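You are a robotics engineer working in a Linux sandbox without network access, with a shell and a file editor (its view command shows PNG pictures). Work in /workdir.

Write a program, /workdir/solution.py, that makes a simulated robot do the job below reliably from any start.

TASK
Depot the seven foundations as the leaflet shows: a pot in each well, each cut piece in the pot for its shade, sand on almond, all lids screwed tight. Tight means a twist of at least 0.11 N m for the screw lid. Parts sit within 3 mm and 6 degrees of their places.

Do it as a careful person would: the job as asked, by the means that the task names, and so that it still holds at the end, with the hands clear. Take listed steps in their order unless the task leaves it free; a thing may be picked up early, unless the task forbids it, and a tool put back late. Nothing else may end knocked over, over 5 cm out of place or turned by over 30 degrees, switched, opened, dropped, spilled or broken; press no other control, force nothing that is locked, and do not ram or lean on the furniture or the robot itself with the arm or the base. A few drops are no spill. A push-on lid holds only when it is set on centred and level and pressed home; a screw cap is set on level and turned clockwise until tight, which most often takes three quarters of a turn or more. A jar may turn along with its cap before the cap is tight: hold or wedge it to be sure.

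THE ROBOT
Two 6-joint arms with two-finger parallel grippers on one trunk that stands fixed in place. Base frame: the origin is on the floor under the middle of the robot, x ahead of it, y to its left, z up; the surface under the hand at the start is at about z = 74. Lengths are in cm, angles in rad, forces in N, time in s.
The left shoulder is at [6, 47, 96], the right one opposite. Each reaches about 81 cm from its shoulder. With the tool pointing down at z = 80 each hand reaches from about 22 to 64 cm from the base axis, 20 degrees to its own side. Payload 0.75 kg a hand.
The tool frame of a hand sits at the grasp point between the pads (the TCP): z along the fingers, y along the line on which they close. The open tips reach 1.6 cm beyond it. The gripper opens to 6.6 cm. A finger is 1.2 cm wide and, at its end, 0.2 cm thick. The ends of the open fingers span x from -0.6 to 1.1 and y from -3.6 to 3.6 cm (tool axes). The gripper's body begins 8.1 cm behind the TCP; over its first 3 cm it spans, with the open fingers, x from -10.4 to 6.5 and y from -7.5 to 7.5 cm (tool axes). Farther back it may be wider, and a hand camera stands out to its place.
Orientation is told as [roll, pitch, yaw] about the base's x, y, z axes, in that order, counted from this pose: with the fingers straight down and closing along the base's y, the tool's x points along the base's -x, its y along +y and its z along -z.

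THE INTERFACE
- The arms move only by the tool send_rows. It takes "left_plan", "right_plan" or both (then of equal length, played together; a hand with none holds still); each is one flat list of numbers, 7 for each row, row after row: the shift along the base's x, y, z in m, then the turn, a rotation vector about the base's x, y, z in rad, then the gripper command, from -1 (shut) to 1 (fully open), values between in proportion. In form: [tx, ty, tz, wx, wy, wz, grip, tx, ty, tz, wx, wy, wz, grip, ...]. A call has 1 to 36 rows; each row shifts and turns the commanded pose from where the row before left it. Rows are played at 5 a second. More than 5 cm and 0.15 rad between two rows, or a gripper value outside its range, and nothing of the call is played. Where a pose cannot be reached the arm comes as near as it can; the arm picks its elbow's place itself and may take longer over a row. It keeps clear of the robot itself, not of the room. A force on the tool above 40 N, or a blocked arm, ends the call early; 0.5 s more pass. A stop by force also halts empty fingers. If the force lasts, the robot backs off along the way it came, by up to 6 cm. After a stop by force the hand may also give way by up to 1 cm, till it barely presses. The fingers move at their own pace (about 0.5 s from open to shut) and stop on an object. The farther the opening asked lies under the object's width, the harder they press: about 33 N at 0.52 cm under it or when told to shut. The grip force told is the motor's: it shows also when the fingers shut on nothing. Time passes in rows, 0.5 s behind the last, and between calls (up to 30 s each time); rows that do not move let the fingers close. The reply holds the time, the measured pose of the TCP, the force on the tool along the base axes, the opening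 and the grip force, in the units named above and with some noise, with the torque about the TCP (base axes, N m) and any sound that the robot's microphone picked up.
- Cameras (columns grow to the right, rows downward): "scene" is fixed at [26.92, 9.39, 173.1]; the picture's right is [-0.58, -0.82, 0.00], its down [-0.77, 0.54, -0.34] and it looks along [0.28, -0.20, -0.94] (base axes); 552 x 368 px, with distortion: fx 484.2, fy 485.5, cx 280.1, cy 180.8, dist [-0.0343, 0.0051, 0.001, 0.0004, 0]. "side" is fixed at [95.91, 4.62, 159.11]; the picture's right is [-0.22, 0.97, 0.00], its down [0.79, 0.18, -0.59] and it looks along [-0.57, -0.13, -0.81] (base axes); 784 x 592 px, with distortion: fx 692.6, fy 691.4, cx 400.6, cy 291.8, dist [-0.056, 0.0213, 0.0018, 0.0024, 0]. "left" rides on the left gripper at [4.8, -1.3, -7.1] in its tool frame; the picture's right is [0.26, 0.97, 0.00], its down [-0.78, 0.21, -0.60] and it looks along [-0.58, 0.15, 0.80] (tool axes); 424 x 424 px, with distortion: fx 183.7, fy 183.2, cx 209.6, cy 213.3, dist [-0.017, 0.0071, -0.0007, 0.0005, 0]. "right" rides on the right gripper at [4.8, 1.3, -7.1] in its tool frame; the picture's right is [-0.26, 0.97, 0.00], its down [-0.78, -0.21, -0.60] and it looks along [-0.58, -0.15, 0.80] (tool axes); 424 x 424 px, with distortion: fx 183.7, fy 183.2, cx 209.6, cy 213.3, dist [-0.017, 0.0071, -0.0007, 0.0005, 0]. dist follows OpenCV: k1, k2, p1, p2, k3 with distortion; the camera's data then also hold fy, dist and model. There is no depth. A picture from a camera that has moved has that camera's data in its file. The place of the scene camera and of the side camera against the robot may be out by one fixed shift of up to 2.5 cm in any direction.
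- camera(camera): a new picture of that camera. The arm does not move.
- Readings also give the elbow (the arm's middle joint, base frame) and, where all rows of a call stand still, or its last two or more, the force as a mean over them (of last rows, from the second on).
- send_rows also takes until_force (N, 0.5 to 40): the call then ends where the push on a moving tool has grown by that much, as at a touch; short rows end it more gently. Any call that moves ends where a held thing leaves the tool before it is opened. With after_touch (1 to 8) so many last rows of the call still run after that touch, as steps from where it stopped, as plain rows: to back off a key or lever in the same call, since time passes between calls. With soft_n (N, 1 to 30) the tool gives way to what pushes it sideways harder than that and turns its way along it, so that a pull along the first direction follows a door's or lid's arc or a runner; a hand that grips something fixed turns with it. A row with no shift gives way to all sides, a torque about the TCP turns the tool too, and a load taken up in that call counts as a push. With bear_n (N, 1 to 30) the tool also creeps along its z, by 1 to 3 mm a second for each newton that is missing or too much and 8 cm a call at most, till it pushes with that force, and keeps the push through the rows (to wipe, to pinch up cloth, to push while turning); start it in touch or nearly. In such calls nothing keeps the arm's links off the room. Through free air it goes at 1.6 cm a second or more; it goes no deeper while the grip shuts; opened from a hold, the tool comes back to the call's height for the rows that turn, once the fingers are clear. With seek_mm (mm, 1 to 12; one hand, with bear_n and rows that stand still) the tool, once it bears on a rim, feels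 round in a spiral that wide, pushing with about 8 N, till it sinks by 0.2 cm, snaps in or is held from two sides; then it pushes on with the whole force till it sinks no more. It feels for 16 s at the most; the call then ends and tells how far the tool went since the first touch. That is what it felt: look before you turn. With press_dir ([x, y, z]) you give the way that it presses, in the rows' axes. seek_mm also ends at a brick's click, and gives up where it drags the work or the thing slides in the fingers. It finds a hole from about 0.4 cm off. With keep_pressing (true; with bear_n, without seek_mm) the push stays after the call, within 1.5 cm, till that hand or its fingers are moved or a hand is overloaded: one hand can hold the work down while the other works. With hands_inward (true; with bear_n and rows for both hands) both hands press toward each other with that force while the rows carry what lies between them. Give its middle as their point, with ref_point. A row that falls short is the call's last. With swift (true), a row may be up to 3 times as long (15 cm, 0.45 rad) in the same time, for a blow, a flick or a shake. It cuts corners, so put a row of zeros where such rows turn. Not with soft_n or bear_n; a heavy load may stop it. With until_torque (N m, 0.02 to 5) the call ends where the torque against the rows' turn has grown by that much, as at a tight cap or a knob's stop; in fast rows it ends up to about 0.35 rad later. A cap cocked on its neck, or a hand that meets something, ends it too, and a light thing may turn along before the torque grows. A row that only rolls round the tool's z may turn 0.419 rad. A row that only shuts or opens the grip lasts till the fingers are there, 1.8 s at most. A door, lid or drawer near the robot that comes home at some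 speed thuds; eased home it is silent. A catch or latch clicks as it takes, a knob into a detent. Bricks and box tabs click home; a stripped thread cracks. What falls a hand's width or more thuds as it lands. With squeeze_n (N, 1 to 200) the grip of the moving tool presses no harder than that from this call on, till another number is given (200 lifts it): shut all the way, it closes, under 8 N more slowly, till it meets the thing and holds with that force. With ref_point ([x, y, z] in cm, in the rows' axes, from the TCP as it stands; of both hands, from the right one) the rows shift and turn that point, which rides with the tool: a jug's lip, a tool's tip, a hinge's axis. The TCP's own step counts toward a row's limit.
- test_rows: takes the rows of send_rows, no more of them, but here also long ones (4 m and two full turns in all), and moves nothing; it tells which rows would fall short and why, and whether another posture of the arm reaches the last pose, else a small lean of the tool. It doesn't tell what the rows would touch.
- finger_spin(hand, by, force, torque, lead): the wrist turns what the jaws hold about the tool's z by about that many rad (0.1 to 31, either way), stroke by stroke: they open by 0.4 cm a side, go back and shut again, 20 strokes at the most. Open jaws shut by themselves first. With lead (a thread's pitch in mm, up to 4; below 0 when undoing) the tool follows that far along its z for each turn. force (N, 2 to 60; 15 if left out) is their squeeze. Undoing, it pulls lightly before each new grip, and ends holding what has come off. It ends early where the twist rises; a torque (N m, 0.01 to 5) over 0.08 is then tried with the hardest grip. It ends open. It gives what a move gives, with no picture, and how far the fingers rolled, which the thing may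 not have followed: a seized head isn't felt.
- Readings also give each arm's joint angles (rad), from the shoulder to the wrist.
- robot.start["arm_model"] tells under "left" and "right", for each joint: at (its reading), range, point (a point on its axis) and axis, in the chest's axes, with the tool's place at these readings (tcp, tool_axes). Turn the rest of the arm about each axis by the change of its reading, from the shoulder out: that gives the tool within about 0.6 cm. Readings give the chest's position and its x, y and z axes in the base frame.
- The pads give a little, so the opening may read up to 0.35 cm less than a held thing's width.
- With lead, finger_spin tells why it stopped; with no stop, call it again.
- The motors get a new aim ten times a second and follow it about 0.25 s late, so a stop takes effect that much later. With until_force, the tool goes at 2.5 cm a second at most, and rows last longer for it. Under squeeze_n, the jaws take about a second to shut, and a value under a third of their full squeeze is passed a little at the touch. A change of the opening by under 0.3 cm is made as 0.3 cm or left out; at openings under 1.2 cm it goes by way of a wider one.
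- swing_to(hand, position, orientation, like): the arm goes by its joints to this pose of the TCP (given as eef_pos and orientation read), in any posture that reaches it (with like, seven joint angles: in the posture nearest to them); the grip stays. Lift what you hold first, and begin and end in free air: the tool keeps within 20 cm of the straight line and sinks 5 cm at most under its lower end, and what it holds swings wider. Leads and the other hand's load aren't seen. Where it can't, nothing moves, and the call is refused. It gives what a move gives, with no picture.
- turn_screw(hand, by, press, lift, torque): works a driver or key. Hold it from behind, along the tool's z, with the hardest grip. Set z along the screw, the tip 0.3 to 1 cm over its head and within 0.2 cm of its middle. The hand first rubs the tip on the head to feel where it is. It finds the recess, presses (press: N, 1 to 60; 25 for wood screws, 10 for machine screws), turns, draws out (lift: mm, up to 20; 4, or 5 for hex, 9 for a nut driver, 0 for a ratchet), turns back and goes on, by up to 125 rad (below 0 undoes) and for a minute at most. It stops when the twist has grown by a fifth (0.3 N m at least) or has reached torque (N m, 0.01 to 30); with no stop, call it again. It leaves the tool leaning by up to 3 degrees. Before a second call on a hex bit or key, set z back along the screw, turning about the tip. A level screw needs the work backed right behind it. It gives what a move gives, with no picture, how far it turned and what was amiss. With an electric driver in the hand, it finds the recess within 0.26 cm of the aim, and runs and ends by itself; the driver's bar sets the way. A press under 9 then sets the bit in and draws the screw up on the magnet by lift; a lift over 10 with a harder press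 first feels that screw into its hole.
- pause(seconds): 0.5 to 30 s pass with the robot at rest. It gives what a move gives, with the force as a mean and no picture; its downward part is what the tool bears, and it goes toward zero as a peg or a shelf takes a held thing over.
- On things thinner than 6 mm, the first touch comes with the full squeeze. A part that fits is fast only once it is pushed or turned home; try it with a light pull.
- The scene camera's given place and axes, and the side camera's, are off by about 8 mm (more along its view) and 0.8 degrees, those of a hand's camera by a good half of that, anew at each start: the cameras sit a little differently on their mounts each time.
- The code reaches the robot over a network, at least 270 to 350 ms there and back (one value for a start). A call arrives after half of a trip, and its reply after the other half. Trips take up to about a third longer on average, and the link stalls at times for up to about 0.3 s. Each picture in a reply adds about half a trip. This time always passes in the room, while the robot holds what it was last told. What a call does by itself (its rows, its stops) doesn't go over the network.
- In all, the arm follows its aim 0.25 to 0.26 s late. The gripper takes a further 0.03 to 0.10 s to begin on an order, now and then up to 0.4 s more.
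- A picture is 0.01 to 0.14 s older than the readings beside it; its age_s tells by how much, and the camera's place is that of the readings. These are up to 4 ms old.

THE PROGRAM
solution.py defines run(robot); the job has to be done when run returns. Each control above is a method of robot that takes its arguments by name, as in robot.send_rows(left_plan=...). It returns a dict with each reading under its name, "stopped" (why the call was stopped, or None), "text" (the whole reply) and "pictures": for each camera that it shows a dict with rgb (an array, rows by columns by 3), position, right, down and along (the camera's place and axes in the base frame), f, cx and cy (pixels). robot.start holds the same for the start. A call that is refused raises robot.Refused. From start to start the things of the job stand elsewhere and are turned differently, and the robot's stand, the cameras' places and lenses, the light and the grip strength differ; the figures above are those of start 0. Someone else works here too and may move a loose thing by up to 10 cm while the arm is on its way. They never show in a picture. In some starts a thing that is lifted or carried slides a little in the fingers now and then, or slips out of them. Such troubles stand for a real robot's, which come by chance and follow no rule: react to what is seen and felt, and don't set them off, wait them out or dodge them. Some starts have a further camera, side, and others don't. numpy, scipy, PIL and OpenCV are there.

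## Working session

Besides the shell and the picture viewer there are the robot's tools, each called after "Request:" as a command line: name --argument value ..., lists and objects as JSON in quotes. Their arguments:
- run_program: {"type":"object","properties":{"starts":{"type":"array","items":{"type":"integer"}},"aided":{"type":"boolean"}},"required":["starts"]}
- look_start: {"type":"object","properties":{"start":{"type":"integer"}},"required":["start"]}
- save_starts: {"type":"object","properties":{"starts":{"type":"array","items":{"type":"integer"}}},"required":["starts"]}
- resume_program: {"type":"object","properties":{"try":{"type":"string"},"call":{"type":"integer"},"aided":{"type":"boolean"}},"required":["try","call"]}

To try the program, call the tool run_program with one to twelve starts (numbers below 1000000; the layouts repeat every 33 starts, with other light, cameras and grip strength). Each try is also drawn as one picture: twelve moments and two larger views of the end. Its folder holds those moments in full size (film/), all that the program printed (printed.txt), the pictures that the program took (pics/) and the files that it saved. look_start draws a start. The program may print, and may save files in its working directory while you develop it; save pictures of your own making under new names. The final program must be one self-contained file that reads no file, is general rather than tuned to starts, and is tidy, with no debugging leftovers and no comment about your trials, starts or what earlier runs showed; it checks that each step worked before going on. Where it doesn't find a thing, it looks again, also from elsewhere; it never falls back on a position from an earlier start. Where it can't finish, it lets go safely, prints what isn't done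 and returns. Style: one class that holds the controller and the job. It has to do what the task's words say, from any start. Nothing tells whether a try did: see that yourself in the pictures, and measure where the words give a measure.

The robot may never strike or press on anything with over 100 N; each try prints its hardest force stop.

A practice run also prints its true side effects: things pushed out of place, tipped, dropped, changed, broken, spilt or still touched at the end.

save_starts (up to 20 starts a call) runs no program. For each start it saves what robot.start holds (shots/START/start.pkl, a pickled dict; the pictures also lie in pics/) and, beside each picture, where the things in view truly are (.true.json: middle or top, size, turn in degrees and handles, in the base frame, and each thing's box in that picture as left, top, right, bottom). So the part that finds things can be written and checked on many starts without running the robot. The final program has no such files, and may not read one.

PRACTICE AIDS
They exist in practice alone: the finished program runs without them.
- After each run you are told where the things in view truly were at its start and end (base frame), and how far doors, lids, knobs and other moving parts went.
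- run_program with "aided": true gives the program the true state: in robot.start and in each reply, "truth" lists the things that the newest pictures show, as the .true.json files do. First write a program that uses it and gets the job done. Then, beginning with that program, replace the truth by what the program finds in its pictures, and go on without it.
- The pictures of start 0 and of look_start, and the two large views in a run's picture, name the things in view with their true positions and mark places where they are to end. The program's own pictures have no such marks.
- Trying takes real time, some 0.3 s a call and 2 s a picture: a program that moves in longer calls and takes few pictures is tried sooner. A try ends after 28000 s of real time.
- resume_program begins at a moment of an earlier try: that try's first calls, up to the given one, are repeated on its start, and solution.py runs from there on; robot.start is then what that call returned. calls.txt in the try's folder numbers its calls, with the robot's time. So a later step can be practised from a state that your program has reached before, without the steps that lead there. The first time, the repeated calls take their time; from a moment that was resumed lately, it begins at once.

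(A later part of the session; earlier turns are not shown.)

```bash
cd /workdir && cat src/c_ctl.py
```

```text
class Depotter:
    """Controls both arms and does the job."""

    def __init__(self, robot):
        self.robot = robot
        self.arms = [self.make_arm(name) for name in ("left", "right")]
        self.left, self.right = self.arms
        self.active = self.left
        self.things = [Record(kind=kind, pose=pose((STICK_X, y, PIECE_Z)), loose=True) for y, kind in zip(STICK_Y, PIECES)]
        self.wells = [Record(pose=pose((0, y, PALETTE_Z - WELL_DEPTH)), pot=None, pieces=[], lid=None, set_ons=0, turned=0.0, twists=[0.0], tight=False)
                      for y in WELL_Y]
        self.failed_grips = []

    # ------------------------------------------------------------ arm model

    def make_arm(self, name):
        start = self.robot.start
        shoulder = np.array(start["arm_model"][name]["point"][1]) + start["chest position"]
        arm = Record(name=name, shoulder=shoulder, base=pose(shoulder), grip=OPEN, held=None, parked=False,
                     mount=pose(MOUNT[name][:3], turn(MOUNT[name][3:])), errors=np.zeros(24),
                     error_covariance=np.diag(np.r_[ARM_ERROR, LOCAL_ERROR] ** 2),
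                     lag=np.r_[np.zeros(6), SAG, FRICTION_BAND, np.zeros(6)], balance=np.ones(3, np.float32),
                     lag_covariance=np.diag(np.r_[AIM_DOUBT, SAG_DOUBT, 0.3 * FRICTION_BAND, [0.003] * 6] ** 2))
        self.read(arm, start)
        arm.aim = forward(arm.q - self.lag_terms(arm.q, np.zeros(6)) @ arm.lag[6:])
        return arm

    @staticmethod
    def read(arm, reply):
        axes = Rotation.from_euler("xyz", reply[arm.name + "_orientation"]).as_matrix() @ DOWN
        arm.q = backward(pose(np.array(reply[arm.name + "_eef_pos"]) - arm.shoulder, axes))
        arm.width = reply[arm.name + "_gripper_width"]

    @staticmethod
    def tool(arm, q=None, errors=None):
        """True pose of the tool.  The errors are joint offsets and twists of the shoulder, the hand and the result."""
        offsets, shoulder, hand, local = (arm.errors if errors is None else errors).reshape(4, 6)
        return nudge(nudge(arm.base, shoulder) @ forward((arm.q if q is None else q) + offsets) @ nudge(np.eye(4), hand), local)

    @staticmethod
    def joints(arm, tool):
        offsets, shoulder, hand, local = arm.errors.reshape(4, 6)
        return backward(inv(nudge(arm.base, shoulder)) @ nudge(tool, -local) @ inv(nudge(np.eye(4), hand))) - offsets

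    @staticmethod
    def from_platform(arm, q):
        """Distance of the hand from the robot's shelf, as it is read and as it truly is."""
        hands = [carry(forward(angles), OPEN_HAND) + arm.shoulder for angles in (q, q + arm.errors[:6])]
        return above_block(np.concatenate(hands), PLATFORM, PLATFORM_Z).min()

    def reaches(self, arm, tool, reach=REACH):
        if norm(wrist_of(tool) - arm.base[:3, 3] - arm.errors[6:9]) > reach + 1.5:
            return False
        q = self.joints(arm, tool)
        return bool(norm(wrist_of(forward(q))) < reach and (q > JOINT_LOW).all() and (q < JOINT_HIGH).all()
                    and self.from_platform(arm, q) > 0.8)

    # ------------------------------------------------------------ motion

    @staticmethod
    def lag_terms(q, side):
        """How sag under the hand's weight, friction and drift add to each commanded joint angle."""
        heights = [carry(forward(q + step), -10 * Z)[2] for step in np.r_[np.zeros((1, 6)), 1e-4 * np.eye(6)]]
        return np.c_[np.diag((heights[0] - np.array(heights[1:])) / 1e-4), -np.diag(side), np.eye(6)]

    def learn_lag(self, arm, start, side):
        """Update the lag model, whose first part corrects the known aim, from where the joints came to rest."""
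        moved = arm.q - start
        side = np.where((side == 0) & (np.abs(moved) > 0.002), np.sign(moved), side)
        aimed = backward(arm.aim)
        by_aim = inv(jacobian(forward, aimed))
        by_aim[:, 3:] = by_aim[:, 3:] @ arm.aim[:3, :3]
        terms = np.c_[by_aim, self.lag_terms(arm.q, side)][side != 0]
        arm.lag_covariance[18:, 18:] += np.eye(6) * (0.003 ** 2 * norm(moved) + 0.0002 ** 2)
        noise = (0.002 ** 2 * np.eye(6) + by_aim @ AIM_JITTER @ by_aim.T)[side != 0][:, side != 0]
        surprise = (arm.q - aimed)[side != 0] - terms @ arm.lag
        size = surprise @ np.linalg.solve(terms @ arm.lag_covariance @ terms.T + noise, surprise)
        self.robot.stat("lag", arm.name, size, side, surprise, norm(moved))  #DBG
        if size > 60: print("      SHORT", round(size), surprise, side, "call", self.robot.n)  #DBG
        lost = np.diag(np.r_[2 * AIM_DOUBT, np.zeros(18)] ** 2) * (size > 60)
        arm.lag_covariance += lost
        gain = arm.lag_covariance @ terms.T @ inv(terms @ arm.lag_covariance @ terms.T + noise)
        arm.lag = arm.lag + gain @ surprise
        arm.lag_covariance = arm.lag_covariance - gain @ terms @ arm.lag_covariance + lost
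        arm.aim = shifted(arm.aim, arm.lag[:3]) @ pose(rotation=turn(arm.lag[3:6]))
        arm.lag[:6] = 0

    @staticmethod
    def lose_aim(arm):
        """After a stop the robot goes on from about where it is."""
        arm.aim = forward(arm.q)
        arm.lag_covariance[:6, :6] += np.diag((2 * AIM_DOUBT) ** 2)

    def play(self, arm, path, width=None, hold=0, then=None, free=True, lead=True, **options):
        """Follow a list of joint vectors, leading each joint by its lag, and stand for hold rows.

        The fingers go to width on the way and to then at the end.  Free tells that the hand touches nothing.
        """
        arm.grip = arm.grip if width is None else min(width, OPEN)
        start, here, side, rows = arm.q, arm.q, np.zeros(6), []
        before = self.tool(arm)
        for q in path:
            moving = np.abs(q - here) > 0.0007
            side, here = (np.where(moving, np.sign(q - here), side), np.where(moving, q, here)) if lead else (side, q)
            step = twist_between(arm.aim, forward(here - self.lag_terms(here, side) @ arm.lag[6:]))
            count = int(max(norm(step[:3]) / 4.8, norm(step[3:]) / 0.145)) + 1
            row = np.round(step / count / ROW_UNITS, 4)
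            rows += [[*row, 2 * arm.grip / OPEN - 1]] * count
            arm.aim = nudge(arm.aim, count * row * ROW_UNITS)
        arm.grip = arm.grip if then is None else min(then, OPEN)
        rows += [[0] * 6 + [2 * arm.grip / OPEN - 1]] * max(hold, not rows)
        for first in range(0, len(rows), 36):
            plan = [float(value) for row in rows[first:first + 36] for value in row]
            arm.reply = self.robot.send_rows(**{arm.name + "_plan": plan}, **options)
            if arm.reply["stopped"]:
                break
        self.read(arm, arm.reply)
        self.forget_local_error(arm, twist_between(before, self.tool(arm)))
        stop = arm.reply["stopped"] or ""
        if stop:
            print("      STOPPED", stop[:150], arm.width, "call", self.robot.n)  #DBG
            self.lose_aim(arm)
        elif free and hold:
            self.learn_lag(arm, start, side)
        if arm.held and (stop or arm.width < arm.held.kind.width - 0.6):
            raise Lost(arm.held)
        if stop and "until_torque" not in options:
            raise Lost(None)

    @staticmethod
    def forget_local_error(arm, travel):
        keep = np.r_[np.ones(18), np.full(6, np.exp(-norm(travel[:3]) / 15 - norm(travel[3:]) / 1.0))]
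        arm.errors = arm.errors * keep
        arm.error_covariance = arm.error_covariance * np.outer(keep, keep)
        arm.error_covariance[18:, 18:] += np.diag(LOCAL_ERROR ** 2 * (1 - keep[18:] ** 2))

    @staticmethod
    def fractions(twist, step, ease):
        """Stations along a stretch, closer together toward its end if it is to be eased."""
        length = max(norm(twist[:3]) / step, norm(twist[3:]) / (0.035 * step))
        stations = np.linspace(0, 1, int(length * (1.6 if ease else 1)) + 2)[1:]
        return np.sin(stations * np.pi / 2) if ease else stations

    def line(self, arm, targets, step=2.0, start=None):
        """Joint path along straight lines through the target poses."""
        path, start = [], self.tool(arm) if start is None else start
        for index, target in enumerate(targets):
            twist = twist_between(start, target)
            if norm(twist) < 1e-6:
                continue
            path += [self.joints(arm, nudge(start, part * twist))
                     for part in self.fractions(twist, step, index == len(targets) - 1)]
            start = target
        return path

    def sweep(self, arm, start, end, step=3.6):
        """Joint path between two poses on which the wrist goes straight."""
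        first, last = self.joints(arm, start), self.joints(arm, end)
        wrists = wrist_of(forward(first)), wrist_of(forward(last))
        size = np.r_[wrists[1] - wrists[0], np.abs(last - first)[3:].max(), 0, 0]
        return [np.r_[arm_angles(wrists[0] + part * size[:3]), (first + part * (last - first))[3:]]
                for part in self.fractions(size, step, True)]

    def move(self, arm, *targets, step=2.0, **options):
        self.play(arm, self.line(arm, targets, step), **options)

    def settle(self, arm, target, level, height, angle, tries=6, free=True):
        """Bring the fingertips to the target within the given limits, moving as few joints as will do."""
        limits = np.array([level, level, height, angle, angle, angle])
        for _ in range(tries):
            error = twist_between(self.tool(arm) @ pose(TIP), target @ pose(TIP)) / limits
            if np.abs(error).max() < 1:
                return True
            effect = jacobian(lambda q: self.tool(arm, q) @ pose(TIP), arm.q) / limits[:, None]
            for joints in ([3, 4, 5], [2, 3, 4, 5], [0, 2, 3, 4, 5], [0, 1, 2, 3, 4, 5]):
                step = np.linalg.lstsq(effect[:, joints], error, rcond=None)[0]
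                if np.abs(effect[:, joints] @ step - error).max() < 0.7:
                    break
            self.robot.stat("settle", arm.name, error * limits, joints)  #DBG
            self.play(arm, [arm.q + np.eye(6)[:, joints] @ step], hold=2, free=free)
        return False

    def reach_step(self, arm, miss):
        """The turns of the forearm and the wrist that shift what is held sideways, and that of the shoulder for its height."""
        effect = jacobian(lambda q: self.tool(arm, q) @ arm.hold, arm.q)
        return np.linalg.solve(effect[:2, 3:5], miss[:2]), miss[2] / effect[2, 1]

    def ease(self, arm, goal, level, height, tries, check=None):
        """Let the joints creep till the held thing's foot is at the goal, sinking only while it is well centred.

        The wrist centres it and the shoulder, pushed a little harder each time, sets its height.  Now and then
        check may measure anew.  Returns the joints at which the arm then rests, or None.
        """
        rest, push = arm.q.copy(), 0.0
        for count in range(tries):
            if check and count % 8 == 7:
                check()
            miss = goal - self.held_pose(arm)[:3, 3]
            self.robot.stat("ease", arm.name, miss, arm.q, push)  #DBG
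            if norm(miss[:2]) < level and abs(miss[2]) < height and count >= 2:
                return rest
            if norm(miss) > 1:
                break
            step, sink = self.reach_step(arm, miss)
            wanted = abs(miss[2]) > 0.9 * height and (miss[2] > 0 or norm(miss[:2]) < max(1.3 * level, -miss[2] - 0.15))
            if wanted:
                push = np.sign(sink) * (max(np.sign(sink) * push, 0.7 * arm.lag[13]) + 0.0003 + 0.1 * abs(sink))
            rest[3:5] += 0.3 * step
            self.play(arm, [rest + (push if wanted else push / 2) * np.eye(6)[1]], free=False, lead=False)
            push, rest[1] = push - (arm.q[1] - rest[1]), arm.q[1]
        return None

    def room(self, points, ignore=()):
        """Least distance of the points from all that stands on the table.  The leaflet is never close beside a thing."""
        beside = [4.5 - norm(points - thing.pose[:3, 3], axis=1) for thing in ignore if thing]
        gaps = [above_block(points, RACK, RACK_Z), np.max([from_leaflet(points), *beside], 0)]
        gaps += [above_post(points, np.array([STICK_X, y]), STICK_RADIUS, STICK_Z) for y in STICK_Y]
        gaps += [from_thing(points, thing.kind, thing.pose) for thing in self.things
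                 if not any(thing is other for other in ignore)]
        return float(np.min(gaps))

    @staticmethod
    def headroom(points):
        """Least height of the points above the table, the mat and the palette."""
        return float(np.min([points[:, 2] - TABLE_Z, above_block(points, MAT, MAT_Z),
                             above_block(points, np.add(PALETTE, (-0.7, 0.7, -0.7, 0.7)), PALETTE_Z)]))

    def load_points(self, arm):
        points = hand_points(arm.width)
        return np.r_[points, hull_of(arm.held.kind, arm.hold)] if arm.held else points

    def travel(self, arm, target, **options):
        """Go to a pose in free air by the lowest way that clears everything."""
        start, points = self.tool(arm), self.load_points(arm)

        def clearance(q):
            swept = carry(self.tool(arm, q), points)
            return min(self.room(swept, [arm.held]), self.headroom(swept), self.from_platform(arm, q))

        at_ends = min(clearance(arm.q), clearance(self.joints(arm, target)))
        for rise in (0, 2, 4, 6, 8, 11, 14):
            height = min(start[2, 3], target[2, 3]) + rise
            first, last = (self.within_reach(arm, shifted(end, max(height - end[2, 3], 0) * Z)) for end in (start, target))
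            if all(clearance(q) > min(1.5, at_ends + rise / 2 - 0.1) for q in self.sweep(arm, first, last, 1.5)):
                break
        path = self.line(arm, [first]) + self.sweep(arm, first, last) + self.line(arm, [target], start=last)
        self.play(arm, path, **{"hold": 2, **options})

    def within_reach(self, arm, tool):
        """The pose, drawn toward the shoulder if it lies too far out."""
        outward = wrist_of(tool) - arm.base[:3, 3] - arm.errors[6:9]
        return shifted(tool, -outward * max(1 - (REACH + 0.5) / norm(outward), 0) * (1, 1, 0))

    # ------------------------------------------------------------ calibration

    def picture(self, name):
        return make_view(self.robot.camera(camera=name)["pictures"][name])

    def hand_view(self, arm, view=None, q=None):
        """The hand camera's picture at its pose in the work frame, with the fingers masked."""
        view = view or self.picture(arm.name)
        view = hide(altered(view, pose=arm.mount, rgb=view.rgb * arm.balance), finger_hulls(arm.width), 2)
        return altered(view, pose=self.tool(arm, q) @ arm.mount)

    def doubt(self, arm, q=None):
        """How the tool's pose depends on the arm's errors, and its covariance."""
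        sensitivity = jacobian(lambda errors: self.tool(arm, q, errors), arm.errors)
        return sensitivity, sensitivity @ arm.error_covariance @ sensitivity.T

    def correct(self, arm, fit, q=None, slack=spread(0.01, 0.0005)):
        """Update the arm's errors from the fit, about the TCP, of a body whose place is known."""
        sensitivity, covariance = self.doubt(arm, q)
        noise = inv(fit.information + inv(spread(10.0, 1.0)))
        gain = arm.error_covariance @ sensitivity.T @ inv(covariance + noise + slack)
        arm.errors = arm.errors - gain @ noise @ fit.evidence
        arm.error_covariance = arm.error_covariance - gain @ sensitivity @ arm.error_covariance

    def register(self, arm, view, q=None, search=False):
        """Correct the arm's model by where the view shows the fixture.  Returns the corrected view."""
        covariance, pivot = self.doubt(arm, q)[1], self.tool(arm, q)[:3, 3]
        if search:
            found = search_fixture(view, np.zeros(2), 9, np.radians([-6, -3, 0, 3, 6]), np.radians([-4, 0, 4]))
            fit = fit_edges([view], fixture_edges, found.pose, spread(2.0, 0.08), (2, 1.5), pivot)
            fit.evidence = fit.information @ twist_between(pose(pivot), fit.pose @ pose(pivot))
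        else:
            bare = hide(view, [hull_of(thing.kind, self.tool(arm) @ arm.hold if thing is arm.held else thing.pose)
                               for thing in self.things])
            doubt = 25 * np.sqrt(np.trace(covariance[:3, :3])) + 200 * np.sqrt(np.trace(covariance[3:, 3:]))
            reaches = [reach for reach in (10, 7, 5, 4) if reach < 2 * doubt] + [3, 2, 1.5]
            fit = fit_edges([bare], fixture_edges, np.eye(4), 4 * covariance, reaches, pivot)
        view.fit = fit  #DBG
        if fit.matched >= (150 if search else 30) and fit.share >= (0.6 if search else 0.45):
            self.correct(arm, fit, q)
        return altered(view, pose=self.tool(arm, q) @ arm.mount)

    def look(self, arm):
        return self.register(arm, self.hand_view(arm))

    def find_fixture(self):
        """Set the work frame from a fixed camera."""
        for name in ("scene", "side"):
            if name in self.robot.start["pictures"]:
                view = self.picture(name)
                fit = search_fixture(view, np.array([48.0, 0.0]), 28, np.radians(np.arange(-45, 46, 3)), [0])
                if fit.share > 0.4:
                    yaw = np.arctan2(fit.pose[1, 0], fit.pose[0, 0])
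                    work = pose(carry(fit.pose, PALETTE_Z * Z) * (1, 1, 0), turn(yaw * Z))
                    for arm in self.arms:
                        arm.base = inv(work) @ pose(arm.shoulder)
                    return altered(view, pose=inv(fit.pose) @ view.pose)

    def park(self, arm):
        if not arm.parked:
            self.travel(arm, arm.base @ pose((28, 0, 2), DOWN), hold=0)
            arm.parked = True

    def take_turn(self, arm):
        """Clear the table for this arm."""
        self.park(self.right if arm is self.left else self.left)
        self.active, arm.parked = arm, False

    def survey_poses(self, arm):
        """Poses from which the hand camera sees the fixture and this arm's half of the table."""
        side = 1 if arm is self.left else -1
        for x, y, z, yaw, lean in ((-13, 9, 93, 0, 0), (-17, 8, 90, -45, 10), (-8, 12, 88, -80, 10), (-4, 22, 92, -90, 0),
                                   (-19, 27, 93, -15, 0), (-4, 29, 93, -15, 0), (8, 27, 94, -20, 15), (-3, 12, 86, -10, 15)):
            options = (pose((x - back, side * (y + back), z), pointing(np.radians(side * yaw), np.radians(lean)))
                       for back in range(15))
            yield next(tool for tool in options if self.reaches(arm, tool))

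    def calibrate(self, arm):
        """Tour the survey poses; find the camera's mount from the fingers and the arm's errors from the fixture."""
        self.take_turn(arm)
        shots = []
        for target in self.survey_poses(arm):
            self.play(arm, self.sweep(arm, self.tool(arm), target), width=OPEN, hold=3)
            shots.append((self.picture(arm.name), arm.q))
        backdrop = np.percentile([view.grey for view, _ in shots], 75, axis=0).astype(np.float32)
        fingers = fit_edges([altered(shots[0][0], pose=arm.mount, grey=backdrop)], lambda eye: finger_edges(OPEN),
                            np.eye(4), spread(0.4, 0.005), (18, 14, 10, 6, 4, 3, 2, 2), arm.mount[:3, 3], least=6)
        arm.mount = inv(fingers.pose) @ arm.mount
        print(arm.name, "fingers", fingers.matched, round(fingers.share, 2), end=" | ")  #DBG
        for index, (view, q) in enumerate(shots):
            self.forget_local_error(arm, np.full(6, 100.0))
            view = self.register(arm, self.hand_view(arm, view, q), q, search=index < 3)
            print(view.fit.matched, round(view.fit.share, 2), end="; " if index < 7 else "\n")  #DBG
        self.forget_local_error(arm, np.full(6, 100.0))
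        arm.balance = white_balance([self.hand_view(arm, view, q) for view, q in shots])
        return [self.hand_view(arm, view, q) for view, q in shots]
```

```bash
cd /workdir && sed -n 1,310p src/d_job.py
```

```text
    # ------------------------------------------------------------ finding things

    def of_kind(self, kind):
        return [thing for thing in self.things if thing.kind is kind]

    def missing(self, kind):
        return len(self.of_kind(kind)) < kind.count

    def discover(self, views, kind):
        """Add what the views show of a kind and is not yet known."""
        fits = detect(views, kind)
        if kind in PIECES:
            stick = pose((STICK_X, STICK_Y[PIECES.index(kind)], PIECE_Z))
            seen = [refine(view, kind, stick, spread(0.2, 1e-4), 0.3) for view in views]
            if sum(fit.score > 1.1 for fit in seen) >= 2:
                fits.insert(0, Record(pose=stick, score=1, vote=1))
        for fit in fits:
            gaps = [norm(thing.pose[:2, 3] - fit.pose[:2, 3]) - 0.35 * (thing.kind.width + kind.width) for thing in self.things]
            if self.missing(kind) and min(gaps) > 0:
                self.things.append(Record(kind=kind, pose=fit.pose, loose=True))
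                print("found", kind.name, fit.pose[:3, 3].round(1), round(np.degrees(tilt_of(fit.pose))), round(fit.score, 2), round(fit.vote, 2))  #DBG

    def vantages(self, arm, point):
        """Poses from which the hand camera sees the table about a point."""
        facing = self.bearing(arm, point)
        for ahead, yaw in ((-6, 0), (0, 0.9), (6, 0), (0, -0.9)):
            spot = point + turn(facing * Z) @ (ahead * X)
            tool = self.within_reach(arm, pose((*spot[:2], 91), pointing(facing + yaw, 0)))
            if self.reaches(arm, tool, REACH + 1) and self.room(carry(tool, hand_points(OPEN))) > 1.5:
                yield tool

    def tour(self, arm, targets):
        self.take_turn(arm)
        views = []
        for target in targets:
            self.travel(arm, target, width=OPEN)
            views.append(self.look(arm))
            self.note("tour", views[-1])  #DBG
        return views

    def search(self, kind, near=None):
        """Look for missing things of a kind: about the given place, then over the whole table."""
        tours = [] if near is None else [(self.active, self.vantages(self.active, near))]
        for arm in sorted(self.arms, key=lambda arm: arm is not self.active):
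            side = 1 if arm is self.left else -1
            for spot in ((-14, 8), (-8, 30), (14, 32)):
                tours.append((arm, self.vantages(arm, np.array([spot[0], side * spot[1], MAT_Z]))))
        for arm, targets in tours:
            if self.missing(kind):
                print("search", kind.name, arm.name)  #DBG
                self.discover(self.tour(arm, targets), kind)

    def prepare(self):
        self.find_fixture()
        views = self.calibrate(self.left) + self.calibrate(self.right)
        for view in views: self.note("survey", view)  #DBG
        for kind in (POT, LID):
            self.discover(views, kind)
        for kind in (POT, LID):
            self.search(kind)

    # ------------------------------------------------------------ planning

    @staticmethod
    def bearing(arm, point):
        return np.arctan2(point[1] - arm.base[1, 3], point[0] - arm.base[0, 3])

    def stretch(self, arm, tool):
        return norm(wrist_of(forward(self.joints(arm, tool))))

    def comfort(self, arm, tool, opening, ignore, reach=REACH):
        """How well the hand fits into this pose, or None if it does not."""
        if any((np.abs(twist_between(tool, failed)) < (1, 1, 1, 0.3, 0.3, 0.3)).all() for failed in self.failed_grips):
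            return None
        if not (self.reaches(arm, tool, reach - 0.4) and self.reaches(arm, shifted(tool, 3.5 * Z))):
            return None
        hand = carry(tool, hand_points(opening))
        room, headroom = self.room(hand, ignore), self.headroom(hand)
        if room < 0.25 or headroom < 0.03:
            return None
        return min(room, 1.2) + 3 * min(headroom, 0.4) - abs(np.sin(self.joints(arm, tool)[5])) - 0.3 * abs(self.joints(arm, tool)[5])

    def stance(self, arm, kind, frame, lean, opening, ignore, reach=REACH):
        """The best yaw of the hand about a thing in this pose, or None."""
        options = [(self.comfort(arm, frame @ grip_pose(kind, yaw, lean), opening, ignore, reach), yaw) for yaw in kind.turns]
        return max((option for option in options if option[0] is not None), default=(None, None))[1]

    def plan(self, arm, thing, start, goal, leans, reach, ignore):
        """The first of the leans with which the arm can take the thing from the start to the goal, or None."""
        kind, ignore = thing.kind, [thing, *ignore]
        for cost, lean in enumerate(leans):
            give = self.stance(arm, kind, goal, lean, kind.width + 0.8, ignore, reach)
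            take = None if give is None else self.stance(arm, kind, start, lean, kind.width + 1.4, ignore)
            if take is not None:
                cost += self.stretch(arm, goal @ grip_pose(kind, give, lean)) / 3
                return Record(arm=arm, thing=thing, lean=lean, yaw=take, cost=cost, skew=np.eye(4), relay=False,
                              goal=goal @ pose(rotation=turn((give - take) * Z)))
        return None

    def best_plan(self, thing, start, goal, fine=False, ignore=()):
        """The easier plan of the two arms.  Fine work is done with the camera overhead and the arm well bent."""
        leans, reach = (OVERHEAD, STEADY_REACH if thing.kind is LID else REACH) if fine else (UPRIGHT, REACH)
        plans = [self.plan(arm, thing, start, goal, leans, reach, ignore) for arm in self.arms]
        return min(filter(None, plans), key=lambda plan: plan.cost, default=None)

    def free_spots(self, thing):
        """Free places on the mat in front of the palette, those best reached by both arms first."""
        spots = [np.array([x, y, MAT_Z]) for x in (-12.3, -10.5, -8.7) for y in np.arange(-24, 24.1, 1.5)]
        spots = [spot for spot in spots if self.room(spot[None] + 0.5 * Z, [thing]) > 4.2]
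        return sorted(spots, key=lambda spot: max(norm(spot - arm.base[:3, 3]) for arm in self.arms))

    def relay_plan(self, thing, goal, fine, ignore):
        """A plan to set the thing down where it can be taken on to the goal.  Its cost is the larger of the two.

        A pot that cannot be gripped squarely is gripped askew; the closing fingers turn it.
        """
        plans = []
        for skew in (pose(rotation=turn(angle * Z)) for angle in ((0, 0.35, -0.35) if thing.kind is POT else (0,))):
            for spot in self.free_spots(thing)[:24:3]:
                first = self.best_plan(thing, thing.pose @ skew, pose(spot, turn(np.pi / 4 * Z)))
                second = first and self.best_plan(thing, first.goal, goal, fine, ignore)
                if second:
                    plans.append((first.cost + second.cost, altered(first, cost=max(first.cost, second.cost), skew=skew, relay=True)))
            if plans:
                return min(plans, key=lambda option: option[0])[1]
        return None

    def choose(self, thing, goal, ignore):
        """The direct plan, unless it is much easier to set the thing down on the way and grip it anew."""
        fine = thing.kind is not POT
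        plan = self.best_plan(thing, thing.pose, goal, fine, ignore)
        aslant = fine and tilt_of(thing.pose) > 0.06
        if plan is None or aslant or plan.lean > np.radians(25):
            relay = self.relay_plan(thing, goal, fine, ignore)
            if relay and (plan is None or aslant or relay.cost < plan.cost - 2.5):
                print("relay", relay.goal[:3, 3], plan and np.degrees(plan.lean), relay.skew[1, 0])  #DBG
                return relay
        return plan

    def fetch(self, kind, goal, side, ignore=()):
        """Take up the loose thing that lies farthest to the given side, in a grip that suits the goal."""
        if not any(thing.loose for thing in self.of_kind(kind)):
            self.search(kind)
        for thing in sorted(self.of_kind(kind), key=lambda thing: -side * thing.pose[1, 3]):
            for _ in range(5 * thing.loose):
                plan = self.choose(thing, goal, ignore)
                if plan is None:
                    break
                if self.pick(plan):
                    if not plan.relay:
                        return plan
                    self.put_down(plan.arm, plan.goal)
        return None

    # ------------------------------------------------------------ taking and letting go

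    def sight(self, arm, thing):
        """Measure a thing that lies right before the hand.  A piece on its stick is a landmark instead."""
        kind, view = thing.kind, self.look(arm)
        on_stick = thing.pose[2, 3] > RACK_Z + 3
        if on_stick:
            fit = refine(view, kind, thing.pose, spread(0.25, 1e-3), 0.4, self.tool(arm)[:3, 3])
        else:
            fit = measure([view], kind, thing.pose[:3, 3], 0.8)
        print("   sight", round(fit.score, 2), fit.pose[:3, 3] - thing.pose[:3, 3], view.fit.matched)  #DBG
        self.note("sight", view, kind, fit.pose)  #DBG
        if fit.score < kind.clear:
            raise Lost(thing)
        if on_stick:
            self.correct(arm, fit, slack=LANDMARK_SLACK)
        else:
            change = yaw_of(thing.pose) - yaw_of(fit.pose)
            change = np.round(change / (np.pi / 2)) * np.pi / 2 if kind is POT else change
            thing.pose = fit.pose @ pose(rotation=turn(change * Z))

    def close(self, arm, kind):
        """Shut the fingers gently while the arm stays as it is.  Returns whether they hold such a thing."""
        self.play(arm, [arm.q], then=0, hold=1, free=False, squeeze_n=kind.squeeze)
        for _ in range(3):
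            if arm.reply[arm.name + "_grip_force"] < 0.5 * kind.squeeze:
                self.play(arm, [], hold=2, free=False)
        return -0.3 < arm.width - kind.width < 0.12

    def pick(self, plan):
        """Grip the thing and lift it.  Returns False if, seen from near by, it calls for another plan."""
        arm, thing, kind = plan.arm, plan.thing, plan.thing.kind
        print("pick", kind.name, arm.name, round(np.degrees(plan.lean)), thing.pose[:3, 3].round(1), "call", self.robot.n)  #DBG
        grip, tilt = plan.skew @ grip_pose(kind, plan.yaw, plan.lean), tilt_of(thing.pose)
        self.take_turn(arm)
        self.travel(arm, shifted(thing.pose @ grip, (kind.height + 1.3) * Z), width=kind.width + 2.9)
        self.sight(arm, thing)
        tool = thing.pose @ grip
        if tilt_of(thing.pose) > tilt + 0.1 or self.comfort(arm, tool, kind.width + 1.4, [thing], REACH + 0.4) is None:
            print("   replan")  #DBG
            return False
        self.failed_grips.append(tool)
        descent = self.line(arm, [shifted(tool, (kind.height - kind.grip_height + 0.6) * Z), tool], 1.5)
        self.play(arm, [arm.q] * 3 + descent, width=kind.width + 1.4, hold=2)
        if norm(twist_between(self.tool(arm), tool)[:3]) > 0.7:
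            raise Lost(thing)
        self.settle(arm, tool, 0.1, 0.1, 0.02)
        closed = self.close(arm, kind)
        print("   grip", arm.width, arm.reply[arm.name + "_grip_force"], twist_between(self.tool(arm), tool)[:3])  #DBG
        if not closed:
            raise Lost(thing)
        self.failed_grips.pop()
        arm.held, arm.hold = thing, inv(self.tool(arm)) @ thing.pose @ plan.skew
        arm.hold[1, 3] -= middle_of(kind, arm.hold)[1]
        arm.grasp = arm.hold
        self.move(arm, shifted(self.tool(arm), 2.0 * Z), hold=2)
        if kind is POT:
            self.check_hold(arm)
        return True

    def check_hold(self, arm):
        """Measure how the held thing sits in the fingers.  Returns the view."""
        view, kind = self.look(arm), arm.held.kind
        grasp = self.tool(arm) @ arm.grasp
        doubt = spread(0.15, 0.03) if kind is POT else spread((0.15, 0.15, 0.005), 0.002)
        fit = refine(view, kind, grasp, doubt, 0.4)
        print("   hold", round(fit.score, 2), fit.twist, view.fit.matched, view.fit.twist[:3])  #DBG
        self.note("hold", view, kind, fit.pose, grasp)  #DBG
        if fit.score > kind.clear:
            arm.hold = inv(self.tool(arm)) @ fit.pose
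        return view

    def held_pose(self, arm):
        return self.tool(arm) @ arm.hold

    def bring(self, arm, goal, height):
        """Carry the held thing to the given height above the goal."""
        self.travel(arm, shifted(goal, height * Z) @ inv(arm.hold))

    def let_go(self, arm, rest=None, rise=3.0):
        thing, arm.held = arm.held, None
        thing.pose = self.held_pose(arm)
        self.play(arm, [arm.q if rest is None else rest], width=thing.kind.width + 0.7, free=False, lead=False)
        if arm.width < thing.kind.width + 0.3:
            self.play(arm, [], free=False)
        print("   let go", twist_between(thing.pose, self.held_pose(arm)), arm.width, arm.reply[arm.name + "_grip_force"])  #DBG
        self.note("open", self.hand_view(arm), thing.kind, self.held_pose(arm))  #DBG
        self.move(arm, shifted(self.tool(arm), rise * Z), hold=2)

    def put_down(self, arm, goal):
        thing = arm.held
        self.bring(arm, goal, 1.5)
        self.check_hold(arm)
        self.move(arm, shifted(goal, -0.1 * Z) @ inv(arm.hold), step=0.7, hold=1, free=False)
        self.let_go(arm)
        thing.pose = resting(thing.kind, thing.pose[:3, 3], yaw_of(thing.pose), "mat")

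    def set_aside(self, plan):
        """Put the held thing down on the nearest free place of the mat that this grip can reach."""
        arm, thing = plan.arm, plan.thing
        self.move(arm, shifted(self.tool(arm), 2.0 * Z), hold=2)
        for spot in sorted(self.free_spots(thing), key=lambda spot: norm(spot - self.tool(arm)[:3, 3])):
            yaw = self.stance(arm, thing.kind, pose(spot), plan.lean, thing.kind.width + 0.8, [thing])
            if yaw is not None:
                return self.put_down(arm, pose(spot, turn((yaw - plan.yaw) * Z)))
        raise Lost(thing)

    def recover(self, thing):
        """Open the hand, draw it back and look for the thing that was lost."""
        arm, near = self.active, self.tool(self.active)[:3, 3]
        print("LOST", thing and thing.kind.name, "held" if arm.held else "", near, "call", self.robot.n)  #DBG
        arm.held = None
        self.things = [other for other in self.things if other is not thing]
        self.play(arm, [arm.q], then=max(arm.width, thing.kind.width if thing else 0) + 0.7, hold=1, free=False)
        self.move(arm, self.within_reach(arm, shifted(self.tool(arm), 5 * Z)), hold=2)
        if thing:
            self.search(thing.kind, near)

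    # ------------------------------------------------------------ pots

    def insert_pot(self, arm, goal):
        """Dip one corner into the well, push it into the well's corner, then level the pot and lower it."""
        inward = np.sign(arm.base[:3, 3] - goal[:3, 3]) * (1, 1, 0)
        corner = goal[:3, 3] + POT_HALF * inward

        def slanted(slant, push, height):
            frame = nudge(goal, np.r_[push * inward + height * Z, slant * np.cross(Z, inward)], corner)
            return frame @ inv(arm.hold)

        self.travel(arm, slanted(0.1, -0.25, WELL_DEPTH + 0.9))
        view = self.look(arm)
        self.note("over", view, POT, self.held_pose(arm))  #DBG
        self.move(arm, slanted(0.1, -0.25, WELL_DEPTH + 0.2), hold=2)
        self.settle(arm, slanted(0.1, -0.25, WELL_DEPTH + 0.2), 0.12, 0.15, 0.02)
        for stage in ((0.1, -0.25, WELL_DEPTH - 0.5), (0.1, 0.25, WELL_DEPTH - 0.6), (0, 0.2, -0.1), (0, 0, -0.2)):
            self.move(arm, slanted(*stage), step=0.4, hold=1, free=False)
        error = twist_between(goal, self.held_pose(arm))
        print("   inserted", error)  #DBG
        return error[2] < 0.3

    @staticmethod
    def find_neck(views, frame):
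        """Fit the neck of a pot that stands in its well."""
        return fit_edges([tinted(view, POT) for view in views], neck_edges, frame, spread((0.06, 0.06, 0.03), 0.003), (2, 1.5, 1.5), least=1.0)

    def place_pot(self, well):
        plan = self.fetch(POT, well.pose, -1)
        if not plan:
            return False
        arm, pot = plan.arm, plan.thing
        if not self.insert_pot(arm, plan.goal):
            self.set_aside(plan)
            return False
        self.let_go(arm)
        view = self.look(arm)
```

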